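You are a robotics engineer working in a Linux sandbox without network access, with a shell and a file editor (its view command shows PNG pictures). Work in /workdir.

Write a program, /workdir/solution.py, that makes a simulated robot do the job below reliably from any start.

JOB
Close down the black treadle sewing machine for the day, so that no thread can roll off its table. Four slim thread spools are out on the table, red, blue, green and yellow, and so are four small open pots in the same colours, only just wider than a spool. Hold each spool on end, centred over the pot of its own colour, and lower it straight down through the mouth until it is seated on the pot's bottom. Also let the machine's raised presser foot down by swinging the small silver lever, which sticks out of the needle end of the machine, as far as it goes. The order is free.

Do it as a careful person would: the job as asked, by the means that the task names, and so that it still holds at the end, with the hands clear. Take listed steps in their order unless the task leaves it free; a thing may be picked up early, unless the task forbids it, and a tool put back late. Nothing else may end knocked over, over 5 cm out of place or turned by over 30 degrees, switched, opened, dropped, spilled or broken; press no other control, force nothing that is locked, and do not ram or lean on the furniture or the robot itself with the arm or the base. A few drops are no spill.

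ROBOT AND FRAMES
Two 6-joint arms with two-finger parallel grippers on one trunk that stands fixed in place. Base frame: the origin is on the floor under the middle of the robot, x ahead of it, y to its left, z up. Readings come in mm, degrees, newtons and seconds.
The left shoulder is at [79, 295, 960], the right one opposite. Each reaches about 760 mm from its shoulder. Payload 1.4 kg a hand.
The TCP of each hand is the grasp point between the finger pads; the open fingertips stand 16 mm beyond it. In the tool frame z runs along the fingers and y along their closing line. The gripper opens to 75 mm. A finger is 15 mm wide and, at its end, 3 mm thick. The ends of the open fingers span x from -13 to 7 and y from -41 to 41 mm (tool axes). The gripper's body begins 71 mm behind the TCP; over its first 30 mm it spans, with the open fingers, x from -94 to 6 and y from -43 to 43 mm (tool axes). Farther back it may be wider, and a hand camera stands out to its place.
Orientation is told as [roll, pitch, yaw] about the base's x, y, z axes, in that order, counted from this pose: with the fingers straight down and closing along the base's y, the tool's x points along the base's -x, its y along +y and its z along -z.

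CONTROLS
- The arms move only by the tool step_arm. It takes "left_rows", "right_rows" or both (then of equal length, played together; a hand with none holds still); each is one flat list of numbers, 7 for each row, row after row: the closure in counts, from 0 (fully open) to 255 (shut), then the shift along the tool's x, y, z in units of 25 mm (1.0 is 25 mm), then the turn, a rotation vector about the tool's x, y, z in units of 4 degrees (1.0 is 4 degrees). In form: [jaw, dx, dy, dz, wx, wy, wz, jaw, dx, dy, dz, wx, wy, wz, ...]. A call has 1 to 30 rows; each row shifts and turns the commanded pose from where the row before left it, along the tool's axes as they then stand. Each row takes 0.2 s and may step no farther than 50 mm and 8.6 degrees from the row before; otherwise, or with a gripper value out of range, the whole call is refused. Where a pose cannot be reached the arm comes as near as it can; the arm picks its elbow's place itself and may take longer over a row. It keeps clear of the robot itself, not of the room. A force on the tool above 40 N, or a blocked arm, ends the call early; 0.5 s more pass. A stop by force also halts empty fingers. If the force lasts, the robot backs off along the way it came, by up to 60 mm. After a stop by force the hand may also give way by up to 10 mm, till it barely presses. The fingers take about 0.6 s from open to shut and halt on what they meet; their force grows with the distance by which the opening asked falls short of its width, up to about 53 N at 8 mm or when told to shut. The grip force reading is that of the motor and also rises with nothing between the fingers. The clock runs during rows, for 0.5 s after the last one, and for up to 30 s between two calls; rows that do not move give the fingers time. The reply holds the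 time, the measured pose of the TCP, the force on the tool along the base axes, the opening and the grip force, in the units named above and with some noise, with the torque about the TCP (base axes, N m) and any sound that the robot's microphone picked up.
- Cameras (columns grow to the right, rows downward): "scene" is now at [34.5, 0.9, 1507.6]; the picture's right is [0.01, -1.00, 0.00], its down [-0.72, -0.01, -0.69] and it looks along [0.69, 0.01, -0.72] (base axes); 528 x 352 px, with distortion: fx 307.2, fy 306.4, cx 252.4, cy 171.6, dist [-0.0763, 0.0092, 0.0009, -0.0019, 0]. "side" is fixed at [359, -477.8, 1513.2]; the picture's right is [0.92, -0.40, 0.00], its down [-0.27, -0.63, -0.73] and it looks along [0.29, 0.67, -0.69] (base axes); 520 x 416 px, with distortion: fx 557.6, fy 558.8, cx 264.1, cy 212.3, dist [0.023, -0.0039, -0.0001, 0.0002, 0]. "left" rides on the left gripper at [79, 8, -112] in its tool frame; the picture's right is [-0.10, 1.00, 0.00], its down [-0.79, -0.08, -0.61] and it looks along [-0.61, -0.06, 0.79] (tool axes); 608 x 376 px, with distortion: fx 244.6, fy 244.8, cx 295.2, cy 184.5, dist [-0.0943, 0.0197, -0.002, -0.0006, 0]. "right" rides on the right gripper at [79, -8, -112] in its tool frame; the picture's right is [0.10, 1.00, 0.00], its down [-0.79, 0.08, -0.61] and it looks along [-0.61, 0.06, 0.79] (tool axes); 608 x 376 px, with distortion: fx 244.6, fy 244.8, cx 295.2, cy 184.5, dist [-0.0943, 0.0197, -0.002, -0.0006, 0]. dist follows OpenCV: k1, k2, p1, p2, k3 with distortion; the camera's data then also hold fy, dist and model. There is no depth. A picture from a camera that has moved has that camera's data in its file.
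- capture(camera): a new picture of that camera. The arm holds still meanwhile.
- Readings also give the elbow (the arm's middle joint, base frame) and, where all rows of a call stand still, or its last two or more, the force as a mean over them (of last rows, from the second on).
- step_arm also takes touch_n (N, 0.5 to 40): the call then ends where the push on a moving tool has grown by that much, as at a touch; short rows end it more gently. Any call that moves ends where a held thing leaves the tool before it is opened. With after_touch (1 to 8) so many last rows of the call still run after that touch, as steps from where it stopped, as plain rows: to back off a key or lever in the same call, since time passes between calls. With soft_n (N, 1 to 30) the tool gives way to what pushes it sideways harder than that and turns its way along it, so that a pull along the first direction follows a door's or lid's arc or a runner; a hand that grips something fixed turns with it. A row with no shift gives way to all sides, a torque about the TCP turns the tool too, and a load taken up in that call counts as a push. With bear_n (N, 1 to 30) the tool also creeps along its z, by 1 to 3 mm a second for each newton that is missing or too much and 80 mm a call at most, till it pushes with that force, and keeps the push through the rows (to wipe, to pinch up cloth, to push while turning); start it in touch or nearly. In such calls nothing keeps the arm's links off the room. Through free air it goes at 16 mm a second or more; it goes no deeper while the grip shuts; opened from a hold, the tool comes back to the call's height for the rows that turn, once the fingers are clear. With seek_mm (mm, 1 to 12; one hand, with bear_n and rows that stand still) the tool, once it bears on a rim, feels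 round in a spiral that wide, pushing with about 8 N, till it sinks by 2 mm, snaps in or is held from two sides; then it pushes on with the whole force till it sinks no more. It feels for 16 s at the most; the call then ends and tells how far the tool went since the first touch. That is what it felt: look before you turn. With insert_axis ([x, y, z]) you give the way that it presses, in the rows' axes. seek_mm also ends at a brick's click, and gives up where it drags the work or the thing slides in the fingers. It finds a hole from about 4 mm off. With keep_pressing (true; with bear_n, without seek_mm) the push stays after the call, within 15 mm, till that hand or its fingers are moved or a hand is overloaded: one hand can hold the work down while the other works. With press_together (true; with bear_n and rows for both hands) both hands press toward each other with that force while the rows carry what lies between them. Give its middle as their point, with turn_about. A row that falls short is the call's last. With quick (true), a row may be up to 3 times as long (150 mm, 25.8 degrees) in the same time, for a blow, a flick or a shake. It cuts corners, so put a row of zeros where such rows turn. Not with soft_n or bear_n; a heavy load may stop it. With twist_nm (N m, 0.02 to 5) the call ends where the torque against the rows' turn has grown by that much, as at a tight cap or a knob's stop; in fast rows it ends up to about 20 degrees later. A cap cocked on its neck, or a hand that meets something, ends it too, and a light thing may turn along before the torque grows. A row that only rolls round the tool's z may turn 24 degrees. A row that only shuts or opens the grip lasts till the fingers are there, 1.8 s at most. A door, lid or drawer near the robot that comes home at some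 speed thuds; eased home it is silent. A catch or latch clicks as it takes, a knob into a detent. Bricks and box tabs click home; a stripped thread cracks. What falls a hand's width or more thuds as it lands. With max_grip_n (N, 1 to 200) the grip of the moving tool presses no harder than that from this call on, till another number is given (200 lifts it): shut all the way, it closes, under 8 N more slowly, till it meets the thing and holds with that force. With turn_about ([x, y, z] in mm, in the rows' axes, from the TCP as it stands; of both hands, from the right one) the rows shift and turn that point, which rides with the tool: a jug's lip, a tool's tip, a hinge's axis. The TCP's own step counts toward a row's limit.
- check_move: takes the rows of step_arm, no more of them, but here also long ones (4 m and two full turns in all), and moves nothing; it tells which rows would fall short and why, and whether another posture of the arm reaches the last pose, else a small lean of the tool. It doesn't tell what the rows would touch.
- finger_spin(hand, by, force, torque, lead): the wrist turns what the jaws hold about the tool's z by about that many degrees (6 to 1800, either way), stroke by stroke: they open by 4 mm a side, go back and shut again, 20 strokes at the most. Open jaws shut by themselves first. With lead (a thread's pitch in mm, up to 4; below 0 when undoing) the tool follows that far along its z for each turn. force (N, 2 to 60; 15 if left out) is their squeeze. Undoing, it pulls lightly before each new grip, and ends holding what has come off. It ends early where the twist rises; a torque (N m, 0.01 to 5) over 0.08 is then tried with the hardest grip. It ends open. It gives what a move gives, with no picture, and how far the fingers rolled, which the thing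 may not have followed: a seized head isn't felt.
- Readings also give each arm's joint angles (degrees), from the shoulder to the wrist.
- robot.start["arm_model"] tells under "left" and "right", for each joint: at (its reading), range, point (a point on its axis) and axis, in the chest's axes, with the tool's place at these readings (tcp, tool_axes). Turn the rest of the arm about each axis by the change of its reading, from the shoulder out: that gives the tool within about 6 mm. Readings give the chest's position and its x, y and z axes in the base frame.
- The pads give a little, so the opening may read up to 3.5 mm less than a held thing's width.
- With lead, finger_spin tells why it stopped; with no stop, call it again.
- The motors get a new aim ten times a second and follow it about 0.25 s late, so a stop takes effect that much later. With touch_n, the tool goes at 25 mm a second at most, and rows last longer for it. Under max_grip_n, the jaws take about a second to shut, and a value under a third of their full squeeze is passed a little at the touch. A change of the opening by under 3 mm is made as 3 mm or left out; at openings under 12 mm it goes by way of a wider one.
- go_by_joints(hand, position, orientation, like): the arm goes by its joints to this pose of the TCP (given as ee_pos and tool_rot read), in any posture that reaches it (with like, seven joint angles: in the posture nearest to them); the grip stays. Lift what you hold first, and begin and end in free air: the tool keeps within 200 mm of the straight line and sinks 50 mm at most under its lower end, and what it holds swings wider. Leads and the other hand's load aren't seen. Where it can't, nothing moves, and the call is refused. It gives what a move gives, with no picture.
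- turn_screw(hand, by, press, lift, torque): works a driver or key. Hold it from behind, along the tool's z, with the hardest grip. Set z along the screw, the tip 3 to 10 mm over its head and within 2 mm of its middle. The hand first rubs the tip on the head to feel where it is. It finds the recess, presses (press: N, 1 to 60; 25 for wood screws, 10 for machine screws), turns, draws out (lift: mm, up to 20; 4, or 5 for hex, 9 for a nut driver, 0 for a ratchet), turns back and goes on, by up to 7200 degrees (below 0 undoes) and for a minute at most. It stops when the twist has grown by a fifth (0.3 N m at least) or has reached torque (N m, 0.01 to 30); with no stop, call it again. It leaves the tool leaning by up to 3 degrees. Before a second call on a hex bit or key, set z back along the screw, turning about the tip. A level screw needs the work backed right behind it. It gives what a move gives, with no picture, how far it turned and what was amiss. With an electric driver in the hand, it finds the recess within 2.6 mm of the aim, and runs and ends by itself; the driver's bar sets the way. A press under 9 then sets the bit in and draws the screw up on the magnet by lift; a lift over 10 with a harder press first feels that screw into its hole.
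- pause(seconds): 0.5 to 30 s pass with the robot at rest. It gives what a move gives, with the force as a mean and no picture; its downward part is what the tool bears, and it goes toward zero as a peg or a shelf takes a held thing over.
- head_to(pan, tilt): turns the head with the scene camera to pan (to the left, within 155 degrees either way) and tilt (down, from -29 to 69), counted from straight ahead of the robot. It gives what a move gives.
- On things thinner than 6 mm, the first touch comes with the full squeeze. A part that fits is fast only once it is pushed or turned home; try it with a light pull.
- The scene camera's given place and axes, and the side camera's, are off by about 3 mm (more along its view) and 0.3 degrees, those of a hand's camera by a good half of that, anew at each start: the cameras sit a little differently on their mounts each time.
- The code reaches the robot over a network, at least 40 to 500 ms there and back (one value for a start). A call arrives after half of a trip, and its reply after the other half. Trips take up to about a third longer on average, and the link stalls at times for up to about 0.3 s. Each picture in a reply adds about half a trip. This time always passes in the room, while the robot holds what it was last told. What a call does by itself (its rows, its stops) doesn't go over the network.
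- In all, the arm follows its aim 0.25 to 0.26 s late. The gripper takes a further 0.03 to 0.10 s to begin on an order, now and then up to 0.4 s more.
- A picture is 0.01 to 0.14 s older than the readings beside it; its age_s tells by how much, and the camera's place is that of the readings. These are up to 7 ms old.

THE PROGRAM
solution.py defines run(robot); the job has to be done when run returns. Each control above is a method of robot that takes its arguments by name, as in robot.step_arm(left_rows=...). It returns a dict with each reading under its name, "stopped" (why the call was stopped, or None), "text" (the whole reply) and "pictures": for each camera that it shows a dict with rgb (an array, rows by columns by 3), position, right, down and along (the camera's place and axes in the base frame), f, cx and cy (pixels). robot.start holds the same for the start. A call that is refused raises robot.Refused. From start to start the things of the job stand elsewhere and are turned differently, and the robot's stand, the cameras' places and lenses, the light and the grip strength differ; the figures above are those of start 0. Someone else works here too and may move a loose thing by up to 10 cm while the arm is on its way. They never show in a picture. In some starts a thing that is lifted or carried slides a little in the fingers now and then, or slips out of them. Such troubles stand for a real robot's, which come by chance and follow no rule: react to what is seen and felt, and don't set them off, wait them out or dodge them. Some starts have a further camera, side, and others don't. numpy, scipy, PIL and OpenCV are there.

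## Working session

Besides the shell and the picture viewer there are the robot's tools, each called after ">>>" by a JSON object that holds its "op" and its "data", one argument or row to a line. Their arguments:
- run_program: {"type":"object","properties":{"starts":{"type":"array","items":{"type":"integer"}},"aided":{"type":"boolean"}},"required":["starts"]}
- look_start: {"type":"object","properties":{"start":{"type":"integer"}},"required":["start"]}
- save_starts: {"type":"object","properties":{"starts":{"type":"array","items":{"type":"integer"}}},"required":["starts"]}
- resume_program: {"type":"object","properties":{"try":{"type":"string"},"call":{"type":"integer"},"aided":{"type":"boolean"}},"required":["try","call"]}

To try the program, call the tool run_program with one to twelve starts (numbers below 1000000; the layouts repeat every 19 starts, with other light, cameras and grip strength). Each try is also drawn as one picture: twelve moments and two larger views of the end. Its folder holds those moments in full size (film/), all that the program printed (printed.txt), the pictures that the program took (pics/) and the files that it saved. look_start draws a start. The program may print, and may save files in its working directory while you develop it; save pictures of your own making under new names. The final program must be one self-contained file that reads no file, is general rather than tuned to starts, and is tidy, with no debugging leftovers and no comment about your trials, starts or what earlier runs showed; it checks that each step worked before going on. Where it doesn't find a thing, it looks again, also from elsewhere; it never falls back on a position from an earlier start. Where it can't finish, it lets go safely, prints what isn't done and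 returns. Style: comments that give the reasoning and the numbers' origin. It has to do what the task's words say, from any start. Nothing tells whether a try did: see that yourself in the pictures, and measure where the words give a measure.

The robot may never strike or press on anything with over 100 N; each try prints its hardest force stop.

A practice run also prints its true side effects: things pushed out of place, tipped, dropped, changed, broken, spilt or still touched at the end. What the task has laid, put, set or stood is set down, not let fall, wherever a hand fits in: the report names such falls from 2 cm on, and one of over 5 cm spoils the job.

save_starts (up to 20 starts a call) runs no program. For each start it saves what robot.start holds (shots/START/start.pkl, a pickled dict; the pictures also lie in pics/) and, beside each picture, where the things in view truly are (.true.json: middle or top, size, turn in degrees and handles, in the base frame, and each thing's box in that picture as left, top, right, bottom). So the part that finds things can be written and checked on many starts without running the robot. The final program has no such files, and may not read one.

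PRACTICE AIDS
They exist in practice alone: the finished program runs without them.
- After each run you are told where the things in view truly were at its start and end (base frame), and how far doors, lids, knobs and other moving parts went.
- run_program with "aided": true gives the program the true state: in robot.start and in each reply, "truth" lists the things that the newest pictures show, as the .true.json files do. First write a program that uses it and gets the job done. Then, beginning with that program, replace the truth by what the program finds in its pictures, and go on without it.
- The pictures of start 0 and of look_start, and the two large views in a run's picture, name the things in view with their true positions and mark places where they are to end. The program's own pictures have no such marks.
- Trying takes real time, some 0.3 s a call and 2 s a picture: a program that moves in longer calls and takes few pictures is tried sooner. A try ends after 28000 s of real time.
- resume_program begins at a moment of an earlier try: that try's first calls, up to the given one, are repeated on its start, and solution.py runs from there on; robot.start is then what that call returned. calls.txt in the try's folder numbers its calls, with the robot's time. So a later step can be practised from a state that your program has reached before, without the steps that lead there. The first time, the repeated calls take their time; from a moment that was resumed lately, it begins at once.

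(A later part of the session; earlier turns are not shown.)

>>> {"op": "run_program", "data": {
  "starts": [333680,424804,264691,318442,259468,162275,382989,611997,713689,780228,315133,200127]
}}

```text
start 333680: the program ran to its end; ended at 486 s after 279 calls; force stops 0; side effects: none; picture: runs/031_start333680/film.png
truly, at the start (base frame, mm): thread spool middle [490.0, 193.0, 788.0], turned -165.0 degrees; bead pot middle [463.0, 117.0, 779.0], turned -174.0 degrees; thread spool middle [559.0, 140.0, 788.0], turned 7.0 degrees; bead pot middle [495.0, 57.0, 779.0], turned -45.0 degrees; thread spool middle [639.0, 33.0, 788.0], turned 30.0 degrees; bead pot middle [579.0, 8.0, 779.0], turned 42.0 degrees; thread spool middle [665.0, -61.0, 788.0], turned 41.0 degrees; bead pot middle [721.0, -83.0, 779.0], turned 156.0 degrees; treadle machine foot lever middle [687.0, 194.0, 847.0], turned to 50.0 degrees (shut 0.0, open 50.0); tied bundle middle [436.0, 461.0, 798.0], turned -45.0 degrees; red sash middle [254.0, 347.0, 727.0], its own corners [[176.0, 344.0, 605.0], [292.0, 226.0, 761.0], [386.0, 294.0, 762.0], [258.0, 421.0, 627.0]], 54% lying open; pattern box middle [618.0, 519.0, 812.0], turned -45.0 degrees
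truly, at the end (base frame, mm): thread spool middle [462.0, 123.0, 792.0], turned -178.0 degrees; bead pot middle [462.0, 123.0, 779.0], turned -172.0 degrees; thread spool middle [489.0, 52.0, 792.0], turned -3.0 degrees; bead pot middle [489.0, 53.0, 779.0], turned -45.0 degrees; thread spool middle [572.0, 16.0, 792.0], turned 36.0 degrees; bead pot middle [571.0, 16.0, 779.0], turned 47.0 degrees; thread spool middle [712.0, -87.0, 792.0], turned 24.0 degrees; bead pot middle [712.0, -88.0, 779.0], turned 158.0 degrees; treadle machine foot lever middle [681.0, 189.0, 885.0], turned to 0.0 degrees (shut 0.0, open 50.0); tied bundle middle [436.0, 461.0, 798.0], turned -45.0 degrees; red sash middle [254.0, 347.0, 727.0], its own corners [[176.0, 344.0, 605.0], [292.0, 226.0, 761.0], [386.0, 294.0, 762.0], [258.0, 421.0, 627.0]], 54% lying open; pattern box middle [618.0, 519.0, 812.0], turned -45.0 degrees
truly, parts that move: treadle machine foot lever turns from 0 (shut) to 50 (open) degrees: 50 at the start, -0 to 50 on the way, 0 at the end; treadle machine needle bar slides from 0 (shut) to 28 (open) mm: 0 at the start, 0 to 0 on the way, 0 at the end; treadle machine presser foot slides from 0 (shut) to 12 (open) mm: 11.5 at the start, 0 to 11.5 on the way, 0 at the end; treadle machine stitch dial turns from 0 (shut) to 140 (open) degrees: 0 at the start, 0 to 0 on the way, 0 at the end

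start 424804: the program ran to its end; ended at 456 s after 247 calls; force stops 0; side effects: none; picture: runs/031_start424804/film.png
truly, at the start (base frame, mm): thread spool middle [490.0, 193.0, 788.0], turned -165.0 degrees; bead pot middle [463.0, 117.0, 779.0], turned -174.0 degrees; thread spool middle [559.0, 140.0, 788.0], turned 7.0 degrees; bead pot middle [495.0, 57.0, 779.0], turned -45.0 degrees; thread spool middle [639.0, 33.0, 788.0], turned 30.0 degrees; bead pot middle [579.0, 8.0, 779.0], turned 42.0 degrees; thread spool middle [665.0, -61.0, 788.0], turned 41.0 degrees; bead pot middle [721.0, -82.0, 779.0], turned 156.0 degrees; treadle machine foot lever middle [686.0, 194.0, 847.0], turned to 50.0 degrees (shut 0.0, open 50.0); red sash middle [254.0, 347.0, 727.0], its own corners [[176.0, 344.0, 605.0], [292.0, 226.0, 761.0], [386.0, 294.0, 762.0], [258.0, 421.0, 627.0]], 54% lying open; tied bundle middle [436.0, 461.0, 798.0], turned -45.0 degrees; treadle machine needle bar middle [718.0, 173.0, 881.0], slid to 0.0 (shut 0.0, open 28.0); rag ball middle [709.0, 328.0, 799.0], turned -45.0 degrees
truly, at the end (base frame, mm): thread spool middle [459.0, 119.0, 792.0], turned -174.0 degrees; bead pot middle [459.0, 120.0, 779.0], turned -173.0 degrees; thread spool middle [491.0, 59.0, 792.0], turned -7.0 degrees; bead pot middle [490.0, 60.0, 779.0], turned -43.0 degrees; thread spool middle [573.0, 14.0, 792.0], turned 34.0 degrees; bead pot middle [573.0, 14.0, 779.0], turned 44.0 degrees; thread spool middle [712.0, -86.0, 792.0], turned 27.0 degrees; bead pot middle [712.0, -86.0, 779.0], turned 160.0 degrees; treadle machine foot lever middle [681.0, 189.0, 885.0], turned to 0.0 degrees (shut 0.0, open 50.0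); tied bundle middle [436.0, 461.0, 798.0], turned -45.0 degrees; red sash middle [254.0, 347.0, 727.0], its own corners [[176.0, 344.0, 605.0], [292.0, 226.0, 761.0], [386.0, 294.0, 762.0], [258.0, 421.0, 627.0]], 54% lying open; pattern box middle [618.0, 519.0, 812.0], turned -45.0 degrees
truly, parts that move: treadle machine foot lever turns from 0 (shut) to 50 (open) degrees: 50 at the start, -0 to 50 on the way, 0 at the end; treadle machine needle bar slides from 0 (shut) to 28 (open) mm: 0 at the start, 0 to 0 on the way, 0 at the end; treadle machine presser foot slides from 0 (shut) to 12 (open) mm: 11.5 at the start, 0 to 11.5 on the way, 0 at the end; treadle machine stitch dial turns from 0 (shut) to 140 (open) degrees: 0 at the start, 0 to 0 on the way, 0 at the end

start 264691: the program ran to its end; ended at 397 s after 240 calls; force stops 0; side effects: none; picture: runs/031_start264691/film.png
truly, at the start (base frame, mm): thread spool middle [490.0, 193.0, 788.0], turned -165.0 degrees; bead pot middle [463.0, 117.0, 779.0], turned -174.0 degrees; thread spool middle [559.0, 140.0, 788.0], turned 7.0 degrees; bead pot middle [495.0, 57.0, 779.0], turned -45.0 degrees; thread spool middle [639.0, 33.0, 788.0], turned 30.0 degrees; bead pot middle [579.0, 8.0, 779.0], turned 42.0 degrees; thread spool middle [665.0, -61.0, 788.0], turned 41.0 degrees; bead pot middle [721.0, -83.0, 779.0], turned 156.0 degrees; treadle machine foot lever middle [687.0, 194.0, 847.0], turned to 50.0 degrees (shut 0.0, open 50.0); red sash middle [254.0, 347.0, 727.0], its own corners [[176.0, 344.0, 605.0], [292.0, 226.0, 761.0], [386.0, 294.0, 762.0], [258.0, 421.0, 627.0]], 54% lying open; tied bundle middle [436.0, 461.0, 798.0], turned -45.0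 degrees; treadle machine needle bar middle [718.0, 173.0, 881.0], slid to 0.0 (shut 0.0, open 28.0); rag ball middle [709.0, 328.0, 799.0], turned -45.0 degrees
truly, at the end (base frame, mm): thread spool middle [456.0, 120.0, 792.0], turned -173.0 degrees; bead pot middle [456.0, 120.0, 779.0], turned -170.0 degrees; thread spool middle [492.0, 59.0, 792.0], turned -2.0 degrees; bead pot middle [491.0, 59.0, 779.0], turned -44.0 degrees; thread spool middle [572.0, 14.0, 792.0], turned 36.0 degrees; bead pot middle [571.0, 14.0, 779.0], turned 47.0 degrees; thread spool middle [710.0, -86.0, 792.0], turned 27.0 degrees; bead pot middle [710.0, -86.0, 779.0], turned 162.0 degrees; treadle machine foot lever middle [681.0, 189.0, 885.0], turned to 0.0 degrees (shut 0.0, open 50.0); tied bundle middle [436.0, 461.0, 798.0], turned -45.0 degrees; red sash middle [254.0, 347.0, 727.0], its own corners [[176.0, 344.0, 605.0], [292.0, 226.0, 761.0], [386.0, 294.0, 762.0], [258.0, 421.0, 627.0]], 54% lying open; pattern box middle [618.0, 519.0, 812.0], turned -45.0 degrees
truly, parts that move: treadle machine foot lever turns from 0 (shut) to 50 (open) degrees: 50 at the start, -0 to 50 on the way, 0 at the end; treadle machine needle bar slides from 0 (shut) to 28 (open) mm: 0 at the start, 0 to 0 on the way, 0 at the end; treadle machine presser foot slides from 0 (shut) to 12 (open) mm: 11.5 at the start, 0 to 11.5 on the way, 0 at the end; treadle machine stitch dial turns from 0 (shut) to 140 (open) degrees: 0 at the start, 0 to 0 on the way, 0 at the end

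start 318442: the program ran to its end; ended at 467 s after 254 calls; force stops 0; side effects: none; picture: runs/031_start318442/film.png
truly, at the start (base frame, mm): thread spool middle [490.0, 193.0, 788.0], turned -165.0 degrees; bead pot middle [463.0, 117.0, 779.0], turned -174.0 degrees; thread spool middle [559.0, 140.0, 788.0], turned 7.0 degrees; bead pot middle [495.0, 57.0, 779.0], turned -45.0 degrees; thread spool middle [639.0, 33.0, 788.0], turned 30.0 degrees; bead pot middle [579.0, 8.0, 779.0], turned 42.0 degrees; thread spool middle [665.0, -61.0, 788.0], turned 41.0 degrees; bead pot middle [721.0, -83.0, 779.0], turned 156.0 degrees; treadle machine foot lever middle [687.0, 194.0, 847.0], turned to 50.0 degrees (shut 0.0, open 50.0); tied bundle middle [436.0, 461.0, 798.0], turned -45.0 degrees; red sash middle [254.0, 347.0, 727.0], its own corners [[176.0, 344.0, 605.0], [292.0, 226.0, 761.0], [386.0, 294.0, 762.0], [258.0, 421.0, 627.0]], 54% lying open; pattern box middle [618.0, 519.0, 812.0], turned -45.0 degrees
truly, at the end (base frame, mm): thread spool middle [467.0, 115.0, 792.0], turned 176.0 degrees; bead pot middle [467.0, 116.0, 779.0], turned -176.0 degrees; thread spool middle [490.0, 58.0, 792.0], turned -2.0 degrees; bead pot middle [490.0, 58.0, 779.0], turned -45.0 degrees; thread spool middle [571.0, 13.0, 792.0], turned 48.0 degrees; bead pot middle [571.0, 13.0, 779.0], turned 40.0 degrees; thread spool middle [709.0, -87.0, 792.0], turned 38.0 degrees; bead pot middle [709.0, -88.0, 779.0], turned 158.0 degrees; treadle machine foot lever middle [681.0, 189.0, 885.0], turned to 0.0 degrees (shut 0.0, open 50.0); tied bundle middle [436.0, 461.0, 798.0], turned -45.0 degrees; red sash middle [254.0,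 347.0, 727.0], its own corners [[176.0, 344.0, 605.0], [292.0, 226.0, 761.0], [386.0, 294.0, 762.0], [258.0, 421.0, 627.0]], 54% lying open; pattern box middle [618.0, 519.0, 812.0], turned -45.0 degrees
truly, parts that move: treadle machine foot lever turns from 0 (shut) to 50 (open) degrees: 50 at the start, -0 to 50 on the way, 0 at the end; treadle machine presser foot slides from 0 (shut) to 12 (open) mm: 11.5 at the start, 0 to 11.5 on the way, 0 at the end; treadle machine needle bar slides from 0 (shut) to 28 (open) mm: 0 at the start, 0 to 0 on the way, 0 at the end; treadle machine stitch dial turns from 0 (shut) to 140 (open) degrees: 0 at the start, 0 to 0 on the way, 0 at the end

start 259468: the program ran to its end; ended at 415 s after 233 calls; force stops 0; side effects: none; picture: runs/031_start259468/film.png
truly, at the start (base frame, mm): thread spool middle [539.0, 93.0, 788.0], turned 163.0 degrees; bead pot middle [479.0, 65.0, 779.0], turned -138.0 degrees; thread spool middle [629.0, -3.0, 788.0], turned 48.0 degrees; bead pot middle [547.0, -46.0, 779.0], turned 37.0 degrees; thread spool middle [677.0, -56.0, 788.0], turned -70.0 degrees; bead pot middle [630.0, -99.0, 779.0], turned -53.0 degrees; thread spool middle [709.0, -88.0, 788.0], turned 144.0 degrees; bead pot middle [682.0, -179.0, 779.0], turned 156.0 degrees; treadle machine foot lever middle [722.0, 88.0, 847.0], turned to 50.0 degrees (shut 0.0, open 50.0); red sash middle [289.0, 241.0, 727.0], its own corners [[211.0, 238.0, 605.0], [327.0, 120.0, 761.0], [421.0, 188.0, 762.0], [294.0, 315.0, 627.0]], 54% lying open; tied bundle middle [471.0, 355.0, 798.0], turned -45.0 degrees
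truly, at the end (base frame, mm): thread spool middle [473.0, 67.0, 792.0], turned 159.0 degrees; bead pot middle [473.0, 67.0, 779.0], turned -142.0 degrees; thread spool middle [542.0, -49.0, 792.0], turned 49.0 degrees; bead pot middle [542.0, -50.0, 779.0], turned 39.0 degrees; thread spool middle [626.0, -102.0, 792.0], turned -84.0 degrees; bead pot middle [625.0, -102.0, 779.0], turned -58.0 degrees; thread spool middle [678.0, -180.0, 792.0], turned 130.0 degrees; bead pot middle [677.0, -180.0, 779.0], turned 158.0 degrees; treadle machine foot lever middle [717.0, 83.0, 885.0], turned to 0.0 degrees (shut 0.0, open 50.0); tied bundle middle [471.0, 355.0, 798.0], turned -45.0 degrees; red sash middle [289.0, 241.0, 727.0], its own corners [[211.0, 238.0, 605.0], [327.0, 120.0, 761.0], [421.0, 188.0, 762.0], [294.0, 315.0, 627.0]], 54% lying open
truly, parts that move: treadle machine foot lever turns from 0 (shut) to 50 (open) degrees: 50 at the start, -0 to 50 on the way, 0 at the end; treadle machine needle bar slides from 0 (shut) to 28 (open) mm: 0 at the start, 0 to 0 on the way, 0 at the end; treadle machine presser foot slides from 0 (shut) to 12 (open) mm: 11.5 at the start, 0 to 11.5 on the way, 0 at the end; treadle machine stitch dial turns from 0 (shut) to 140 (open) degrees: 0 at the start, 0 to 0 on the way, 0 at the end

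start 162275: the program ran to its end; ended at 403 s after 235 calls; force stops 0; side effects: none; picture: runs/031_start162275/film.png
truly, at the start (base frame, mm): thread spool middle [556.0, 45.0, 788.0], turned -152.0 degrees; bead pot middle [492.0, 9.0, 779.0], turned -75.0 degrees; thread spool middle [594.0, 14.0, 788.0], turned -45.0 degrees; bead pot middle [544.0, -54.0, 779.0], turned -26.0 degrees; thread spool middle [667.0, -30.0, 788.0], turned -142.0 degrees; bead pot middle [611.0, -79.0, 779.0], turned -28.0 degrees; thread spool middle [696.0, -133.0, 788.0], turned 16.0 degrees; bead pot middle [688.0, -211.0, 779.0], turned -50.0 degrees; treadle machine foot lever middle [722.0, 88.0, 847.0], turned to 50.0 degrees (shut 0.0, open 50.0); red sash middle [289.0, 241.0, 727.0], its own corners [[211.0, 238.0, 605.0], [327.0, 120.0, 761.0], [421.0, 188.0, 762.0], [294.0, 315.0, 627.0]], 54% lying open; tied bundle middle [471.0, 355.0, 798.0], turned -45.0 degrees
truly, at the end (base frame, mm): thread spool middle [487.0, 13.0, 792.0], turned -157.0 degrees; bead pot middle [487.0, 13.0, 779.0], turned -73.0 degrees; thread spool middle [538.0, -47.0, 792.0], turned -48.0 degrees; bead pot middle [537.0, -47.0, 779.0], turned -24.0 degrees; thread spool middle [603.0, -80.0, 792.0], turned -152.0 degrees; bead pot middle [603.0, -80.0, 779.0], turned -25.0 degrees; thread spool middle [682.0, -211.0, 792.0], turned 9.0 degrees; bead pot middle [682.0, -211.0, 779.0], turned -44.0 degrees; treadle machine foot lever middle [717.0, 83.0, 885.0], turned to 0.0 degrees (shut 0.0, open 50.0); tied bundle middle [471.0, 355.0, 798.0], turned -45.0 degrees; red sash middle [289.0, 241.0, 727.0], its own corners [[211.0, 238.0, 605.0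], [327.0, 120.0, 761.0], [421.0, 188.0, 762.0], [294.0, 315.0, 627.0]], 54% lying open
truly, parts that move: treadle machine foot lever turns from 0 (shut) to 50 (open) degrees: 50 at the start, -0 to 50 on the way, 0 at the end; treadle machine needle bar slides from 0 (shut) to 28 (open) mm: 0 at the start, 0 to 0 on the way, 0 at the end; treadle machine presser foot slides from 0 (shut) to 12 (open) mm: 11.5 at the start, 0 to 11.5 on the way, 0 at the end; treadle machine stitch dial turns from 0 (shut) to 140 (open) degrees: 0 at the start, 0 to 0 on the way, 0 at the end

start 382989: the program ran to its end; ended at 382 s after 231 calls; force stops 0; side effects: none; picture: runs/031_start382989/film.png
truly, at the start (base frame, mm): thread spool middle [472.0, 190.0, 788.0], turned 123.0 degrees; bead pot middle [416.0, 129.0, 779.0], turned 161.0 degrees; thread spool middle [577.0, 95.0, 788.0], turned 170.0 degrees; bead pot middle [512.0, 65.0, 779.0], turned 14.0 degrees; thread spool middle [628.0, 41.0, 788.0], turned 120.0 degrees; bead pot middle [571.0, -17.0, 779.0], turned 90.0 degrees; thread spool middle [719.0, -23.0, 788.0], turned 177.0 degrees; bead pot middle [699.0, -76.0, 779.0], turned -64.0 degrees; treadle machine foot lever middle [687.0, 194.0, 847.0], turned to 50.0 degrees (shut 0.0, open 50.0); red sash middle [254.0, 347.0, 727.0], its own corners [[176.0, 344.0, 605.0], [292.0, 226.0, 761.0], [386.0, 294.0, 762.0], [258.0, 421.0, 627.0]], 54% lying open; tied bundle middle [436.0, 461.0, 798.0], turned -45.0 degrees; treadle machine needle bar middle [718.0, 173.0, 881.0], slid to 0.0 (shut 0.0, open 28.0); rag ball middle [709.0, 328.0, 799.0], turned -45.0 degrees
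truly, at the end (base frame, mm): thread spool middle [416.0, 129.0, 792.0], turned 114.0 degrees; bead pot middle [416.0, 129.0, 779.0], turned 158.0 degrees; thread spool middle [507.0, 71.0, 792.0], turned 163.0 degrees; bead pot middle [507.0, 71.0, 779.0], turned 17.0 degrees; thread spool middle [563.0, -11.0, 792.0], turned 125.0 degrees; bead pot middle [563.0, -11.0, 779.0], turned 88.0 degrees; thread spool middle [695.0, -76.0, 792.0], turned 169.0 degrees; bead pot middle [695.0, -77.0, 779.0], turned -65.0 degrees; treadle machine foot lever middle [681.0, 189.0, 885.0], turned to 0.0 degrees (shut 0.0, open 50.0); tied bundle middle [436.0, 461.0, 798.0], turned -45.0 degrees; red sash middle [254.0, 347.0, 727.0], its own corners [[176.0, 344.0, 605.0], [292.0, 226.0, 761.0], [386.0, 294.0, 762.0], [258.0, 421.0, 627.0]], 54% lying open; pattern box middle [618.0, 519.0, 812.0], turned -45.0 degrees
truly, parts that move: treadle machine foot lever turns from 0 (shut) to 50 (open) degrees: 50 at the start, -0 to 50 on the way, 0 at the end; treadle machine needle bar slides from 0 (shut) to 28 (open) mm: 0 at the start, 0 to 0 on the way, 0 at the end; treadle machine presser foot slides from 0 (shut) to 12 (open) mm: 11.5 at the start, 0 to 11.5 on the way, 0 at the end; treadle machine stitch dial turns from 0 (shut) to 140 (open) degrees: 0 at the start, 0 to 0 on the way, 0 at the end

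start 611997: the program ran to its end; ended at 459 s after 252 calls; force stops 0; side effects: none; picture: runs/031_start611997/film.png
truly, at the start (base frame, mm): thread spool middle [507.0, 148.0, 788.0], turned 174.0 degrees; bead pot middle [438.0, 156.0, 779.0], turned 176.0 degrees; thread spool middle [571.0, 113.0, 788.0], turned -75.0 degrees; bead pot middle [528.0, 62.0, 779.0], turned -123.0 degrees; thread spool middle [619.0, 83.0, 788.0], turned 163.0 degrees; bead pot middle [591.0, 40.0, 779.0], turned 25.0 degrees; thread spool middle [687.0, -21.0, 788.0], turned -158.0 degrees; bead pot middle [680.0, -107.0, 779.0], turned 95.0 degrees; treadle machine foot lever middle [687.0, 194.0, 847.0], turned to 50.0 degrees (shut 0.0, open 50.0); tied bundle middle [436.0, 461.0, 798.0], turned -45.0 degrees; red sash middle [254.0, 347.0, 727.0], its own corners [[176.0, 344.0, 605.0], [292.0, 226.0, 761.0], [386.0, 294.0, 762.0], [258.0, 421.0, 627.0]], 54% lying open; pattern box middle [618.0, 519.0, 812.0], turned -45.0 degrees
truly, at the end (base frame, mm): thread spool middle [433.0, 157.0, 792.0], turned 171.0 degrees; bead pot middle [432.0, 158.0, 779.0], turned 173.0 degrees; thread spool middle [526.0, 63.0, 792.0], turned -85.0 degrees; bead pot middle [526.0, 64.0, 779.0], turned -125.0 degrees; thread spool middle [583.0, 33.0, 792.0], turned -169.0 degrees; bead pot middle [583.0, 33.0, 779.0], turned 22.0 degrees; thread spool middle [669.0, -107.0, 792.0], turned -166.0 degrees; bead pot middle [669.0, -107.0, 779.0], turned 97.0 degrees; treadle machine foot lever middle [681.0, 189.0, 885.0], turned to 0.0 degrees (shut 0.0, open 50.0); tied bundle middle [436.0, 461.0, 798.0], turned -45.0 degrees; red sash middle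 [254.0, 347.0, 727.0], its own corners [[176.0, 344.0, 605.0], [292.0, 226.0, 761.0], [386.0, 294.0, 762.0], [258.0, 421.0, 627.0]], 54% lying open
truly, parts that move: treadle machine foot lever turns from 0 (shut) to 50 (open) degrees: 50 at the start, -0 to 50 on the way, 0 at the end; treadle machine needle bar slides from 0 (shut) to 28 (open) mm: 0 at the start, 0 to 0 on the way, 0 at the end; treadle machine presser foot slides from 0 (shut) to 12 (open) mm: 11.5 at the start, 0 to 11.5 on the way, 0 at the end; treadle machine stitch dial turns from 0 (shut) to 140 (open) degrees: 0 at the start, 0 to 0 on the way, 0 at the end

start 713689: the program ran to its end; ended at 520 s after 263 calls; force stops 0; side effects: none; picture: runs/031_start713689/film.png
truly, at the start (base frame, mm): thread spool middle [474.0, 135.0, 788.0], turned -116.0 degrees; bead pot middle [457.0, 65.0, 779.0], turned -48.0 degrees; thread spool middle [587.0, 38.0, 788.0], turned -69.0 degrees; bead pot middle [496.0, 2.0, 779.0], turned -45.0 degrees; thread spool middle [608.0, -22.0, 788.0], turned -140.0 degrees; bead pot middle [540.0, -35.0, 779.0], turned 72.0 degrees; thread spool middle [690.0, -109.0, 788.0], turned 52.0 degrees; bead pot middle [642.0, -134.0, 779.0], turned -80.0 degrees; treadle machine foot lever middle [687.0, 124.0, 847.0], turned to 50.0 degrees (shut 0.0, open 50.0); red sash middle [254.0, 277.0, 727.0], its own corners [[176.0, 273.0, 605.0], [292.0, 156.0, 761.0], [386.0, 224.0, 762.0], [258.0, 350.0, 627.0]], 54% lying open; tied bundle middle [436.0, 390.0, 798.0], turned -45.0 degrees; treadle machine needle bar middle [718.0, 103.0, 881.0], slid to 0.0 (shut 0.0, open 28.0)
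truly, at the end (base frame, mm): thread spool middle [455.0, 65.0, 792.0], turned -123.0 degrees; bead pot middle [455.0, 65.0, 779.0], turned -52.0 degrees; thread spool middle [492.0, 8.0, 792.0], turned -79.0 degrees; bead pot middle [491.0, 9.0, 779.0], turned -42.0 degrees; thread spool middle [538.0, -41.0, 792.0], turned -160.0 degrees; bead pot middle [537.0, -41.0, 779.0], turned 66.0 degrees; thread spool middle [638.0, -134.0, 792.0], turned 62.0 degrees; bead pot middle [638.0, -134.0, 779.0], turned -78.0 degrees; treadle machine foot lever middle [681.0, 118.0, 885.0], turned to 0.0 degrees (shut 0.0, open 50.0); tied bundle middle [436.0, 390.0, 798.0], turned -45.0 degrees; red sash middle [254.0, 277.0, 727.0], its own corners [[176.0, 273.0, 605.0], [292.0, 156.0, 761.0], [386.0, 224.0, 762.0], [258.0, 350.0, 627.0]], 54% lying open; pattern box middle [618.0, 449.0, 812.0], turned -45.0 degrees
truly, parts that move: treadle machine foot lever turns from 0 (shut) to 50 (open) degrees: 50 at the start, -0 to 50 on the way, 0 at the end; treadle machine needle bar slides from 0 (shut) to 28 (open) mm: 0 at the start, 0 to 0 on the way, 0 at the end; treadle machine presser foot slides from 0 (shut) to 12 (open) mm: 11.5 at the start, 0 to 11.5 on the way, 0 at the end; treadle machine stitch dial turns from 0 (shut) to 140 (open) degrees: 0 at the start, 0 to 0 on the way, 0 at the end

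start 780228: the program ran to its end; ended at 492 s after 288 calls; force stops 0; side effects: none; picture: runs/031_start780228/film.png
truly, at the start (base frame, mm): thread spool middle [592.0, 94.0, 788.0], turned -15.0 degrees; bead pot middle [513.0, 110.0, 779.0], turned -142.0 degrees; thread spool middle [585.0, 18.0, 788.0], turned -13.0 degrees; bead pot middle [476.0, 15.0, 779.0], turned 2.0 degrees; thread spool middle [587.0, -124.0, 788.0], turned 40.0 degrees; bead pot middle [510.0, -87.0, 779.0], turned -99.0 degrees; thread spool middle [550.0, -223.0, 788.0], turned -145.0 degrees; bead pot middle [494.0, -205.0, 779.0], turned -67.0 degrees; treadle machine foot lever middle [723.0, -48.0, 847.0], turned to 50.0 degrees (shut 0.0, open 50.0); thread cop middle [509.0, -368.0, 921.0], turned -90.0 degrees; thread cop middle [510.0, -363.0, 876.0], turned -90.0 degrees; thread cop middle [554.0, -346.0, 921.0], turned -90.0 degrees; thread cop middle [511.0, -359.0, 831.0], turned -90.0 degrees; thread cop middle [558.0, -348.0, 876.0], turned -90.0 degrees; tall plastic jar middle [538.0, -370.0, 887.0], turned -90.0 degrees; thread cop middle [551.0, -396.0, 921.0], turned -90.0 degrees
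truly, at the end (base frame, mm): thread spool middle [506.0, 111.0, 792.0], turned -17.0 degrees; bead pot middle [506.0, 111.0, 779.0], turned -145.0 degrees; thread spool middle [477.0, 12.0, 792.0], turned -22.0 degrees; bead pot middle [476.0, 13.0, 779.0], turned 1.0 degrees; thread spool middle [502.0, -91.0, 792.0], turned 46.0 degrees; bead pot middle [502.0, -91.0, 779.0], turned -95.0 degrees; thread spool middle [502.0, -204.0, 792.0], turned -148.0 degrees; bead pot middle [501.0, -205.0, 779.0], turned -61.0 degrees; treadle machine foot lever middle [715.0, -48.0, 885.0], turned to 0.0 degrees (shut 0.0, open 50.0); thread cop middle [509.0, -368.0, 921.0], turned -90.0 degrees; thread cop middle [510.0, -363.0, 876.0], turned -90.0 degrees; thread cop middle [554.0, -346.0, 921.0], turned -90.0 degrees; thread cop middle [511.0, -359.0, 831.0], turned -90.0 degrees; thread cop middle [551.0, -396.0, 921.0], turned -90.0 degrees; tall plastic jar middle [538.0, -370.0, 887.0], turned -90.0 degrees; thread cop middle [546.0, -397.0, 876.0], turned -90.0 degrees
truly, parts that move: treadle machine foot lever turns from 0 (shut) to 50 (open) degrees: 50 at the start, -0 to 50 on the way, 0 at the end; treadle machine needle bar slides from 0 (shut) to 28 (open) mm: 0 at the start, 0 to 0 on the way, 0 at the end; treadle machine presser foot slides from 0 (shut) to 12 (open) mm: 11.5 at the start, 0 to 11.5 on the way, 0 at the end; treadle machine stitch dial turns from 0 (shut) to 140 (open) degrees: 0 at the start, 0 to 0 on the way, 0 at the end

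start 315133: the program ran to its end; ended at 408 s after 241 calls; force stops 0; side effects: none; picture: runs/031_start315133/film.png
truly, at the start (base frame, mm): thread spool middle [495.0, 113.0, 788.0], turned -45.0 degrees; bead pot middle [457.0, 64.0, 779.0], turned -135.0 degrees; thread spool middle [536.0, 77.0, 788.0], turned -51.0 degrees; bead pot middle [479.0, -10.0, 779.0], turned -43.0 degrees; thread spool middle [647.0, -29.0, 788.0], turned 106.0 degrees; bead pot middle [584.0, -55.0, 779.0], turned -10.0 degrees; thread spool middle [718.0, -115.0, 788.0], turned 180.0 degrees; bead pot middle [651.0, -142.0, 779.0], turned 51.0 degrees; treadle machine foot lever middle [687.0, 124.0, 847.0], turned to 50.0 degrees (shut 0.0, open 50.0); tied bundle middle [436.0, 390.0, 798.0], turned -45.0 degrees; red sash middle [254.0, 277.0, 727.0], its own corners [[176.0, 273.0, 605.0], [292.0, 156.0, 761.0], [386.0, 224.0, 762.0], [258.0, 350.0, 627.0]], 54% lying open; pattern box middle [618.0, 449.0, 812.0], turned -45.0 degrees
truly, at the end (base frame, mm): thread spool middle [452.0, 70.0, 792.0], turned -56.0 degrees; bead pot middle [451.0, 70.0, 779.0], turned -138.0 degrees; thread spool middle [474.0, -8.0, 792.0], turned -61.0 degrees; bead pot middle [474.0, -8.0, 779.0], turned -43.0 degrees; thread spool middle [578.0, -58.0, 792.0], turned 88.0 degrees; bead pot middle [578.0, -58.0, 779.0], turned -11.0 degrees; thread spool middle [641.0, -144.0, 792.0], turned -179.0 degrees; bead pot middle [641.0, -144.0, 779.0], turned 45.0 degrees; treadle machine foot lever middle [681.0, 118.0, 885.0], turned to 0.0 degrees (shut 0.0, open 50.0); tied bundle middle [436.0, 390.0, 798.0], turned -45.0 degrees; red sash middle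 [254.0, 277.0, 727.0], its own corners [[176.0, 273.0, 605.0], [292.0, 156.0, 761.0], [386.0, 224.0, 762.0], [258.0, 350.0, 627.0]], 54% lying open; pattern box middle [618.0, 449.0, 812.0], turned -45.0 degrees
truly, parts that move: treadle machine foot lever turns from 0 (shut) to 50 (open) degrees: 50 at the start, -0 to 50 on the way, 0 at the end; treadle machine needle bar slides from 0 (shut) to 28 (open) mm: 0 at the start, 0 to 0 on the way, 0 at the end; treadle machine presser foot slides from 0 (shut) to 12 (open) mm: 11.5 at the start, 0 to 11.5 on the way, 0 at the end; treadle machine stitch dial turns from 0 (shut) to 140 (open) degrees: 0 at the start, 0 to 0 on the way, 0 at the end

start 200127: the program ran to its end; ended at 535 s after 271 calls; force stops 0; side effects: none; picture: runs/031_start200127/film.png
truly, at the start (base frame, mm): thread spool middle [457.0, 155.0, 788.0], turned -41.0 degrees; bead pot middle [434.0, 107.0, 779.0], turned -101.0 degrees; thread spool middle [509.0, 122.0, 788.0], turned -67.0 degrees; bead pot middle [484.0, 57.0, 779.0], turned 20.0 degrees; thread spool middle [601.0, 78.0, 788.0], turned 122.0 degrees; bead pot middle [569.0, 5.0, 779.0], turned -110.0 degrees; thread spool middle [655.0, -121.0, 788.0], turned -65.0 degrees; bead pot middle [731.0, -64.0, 779.0], turned -143.0 degrees; treadle machine foot lever middle [687.0, 194.0, 847.0], turned to 50.0 degrees (shut 0.0, open 50.0); tied bundle middle [436.0, 461.0, 798.0], turned -45.0 degrees; red sash middle [254.0, 347.0, 727.0], its own corners [[176.0, 344.0, 605.0], [292.0, 226.0, 761.0], [386.0, 294.0, 762.0], [258.0, 421.0, 627.0]], 54% lying open; pattern box middle [618.0, 519.0, 812.0], turned -45.0 degrees
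truly, at the end (base frame, mm): thread spool middle [432.0, 108.0, 792.0], turned -87.0 degrees; bead pot middle [432.0, 108.0, 779.0], turned -104.0 degrees; thread spool middle [478.0, 60.0, 792.0], turned -91.0 degrees; bead pot middle [478.0, 60.0, 779.0], turned 23.0 degrees; thread spool middle [553.0, 11.0, 792.0], turned 117.0 degrees; bead pot middle [553.0, 12.0, 779.0], turned -117.0 degrees; thread spool middle [717.0, -65.0, 792.0], turned -68.0 degrees; bead pot middle [717.0, -65.0, 779.0], turned -140.0 degrees; treadle machine foot lever middle [681.0, 189.0, 885.0], turned to 0.0 degrees (shut 0.0, open 50.0); tied bundle middle [436.0, 461.0, 798.0], turned -45.0 degrees; red sash middle [254.0, 347.0, 727.0], its own corners [[176.0, 344.0, 605.0], [292.0, 226.0, 761.0], [386.0, 294.0, 762.0], [258.0, 421.0, 627.0]], 54% lying open; pattern box middle [618.0, 519.0, 812.0], turned -45.0 degrees
truly, parts that move: treadle machine foot lever turns from 0 (shut) to 50 (open) degrees: 50 at the start, -0 to 50 on the way, 0 at the end; treadle machine needle bar slides from 0 (shut) to 28 (open) mm: 0 at the start, 0 to 0 on the way, 0 at the end; treadle machine presser foot slides from 0 (shut) to 12 (open) mm: 11.5 at the start, 0 to 11.5 on the way, 0 at the end; treadle machine stitch dial turns from 0 (shut) to 140 (open) degrees: 0 at the start, 0 to 0 on the way, 0 at the end
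```

```bash
cd /workdir && for d in runs/031_*; do echo "== $d"; cat $d/printed.txt | head -20; done
```

```text
== runs/031_start162275
== runs/031_start200127
== runs/031_start259468
== runs/031_start264691
== runs/031_start315133
== runs/031_start318442
== runs/031_start333680
== runs/031_start382989
== runs/031_start424804
== runs/031_start611997
== runs/031_start713689
== runs/031_start780228
```

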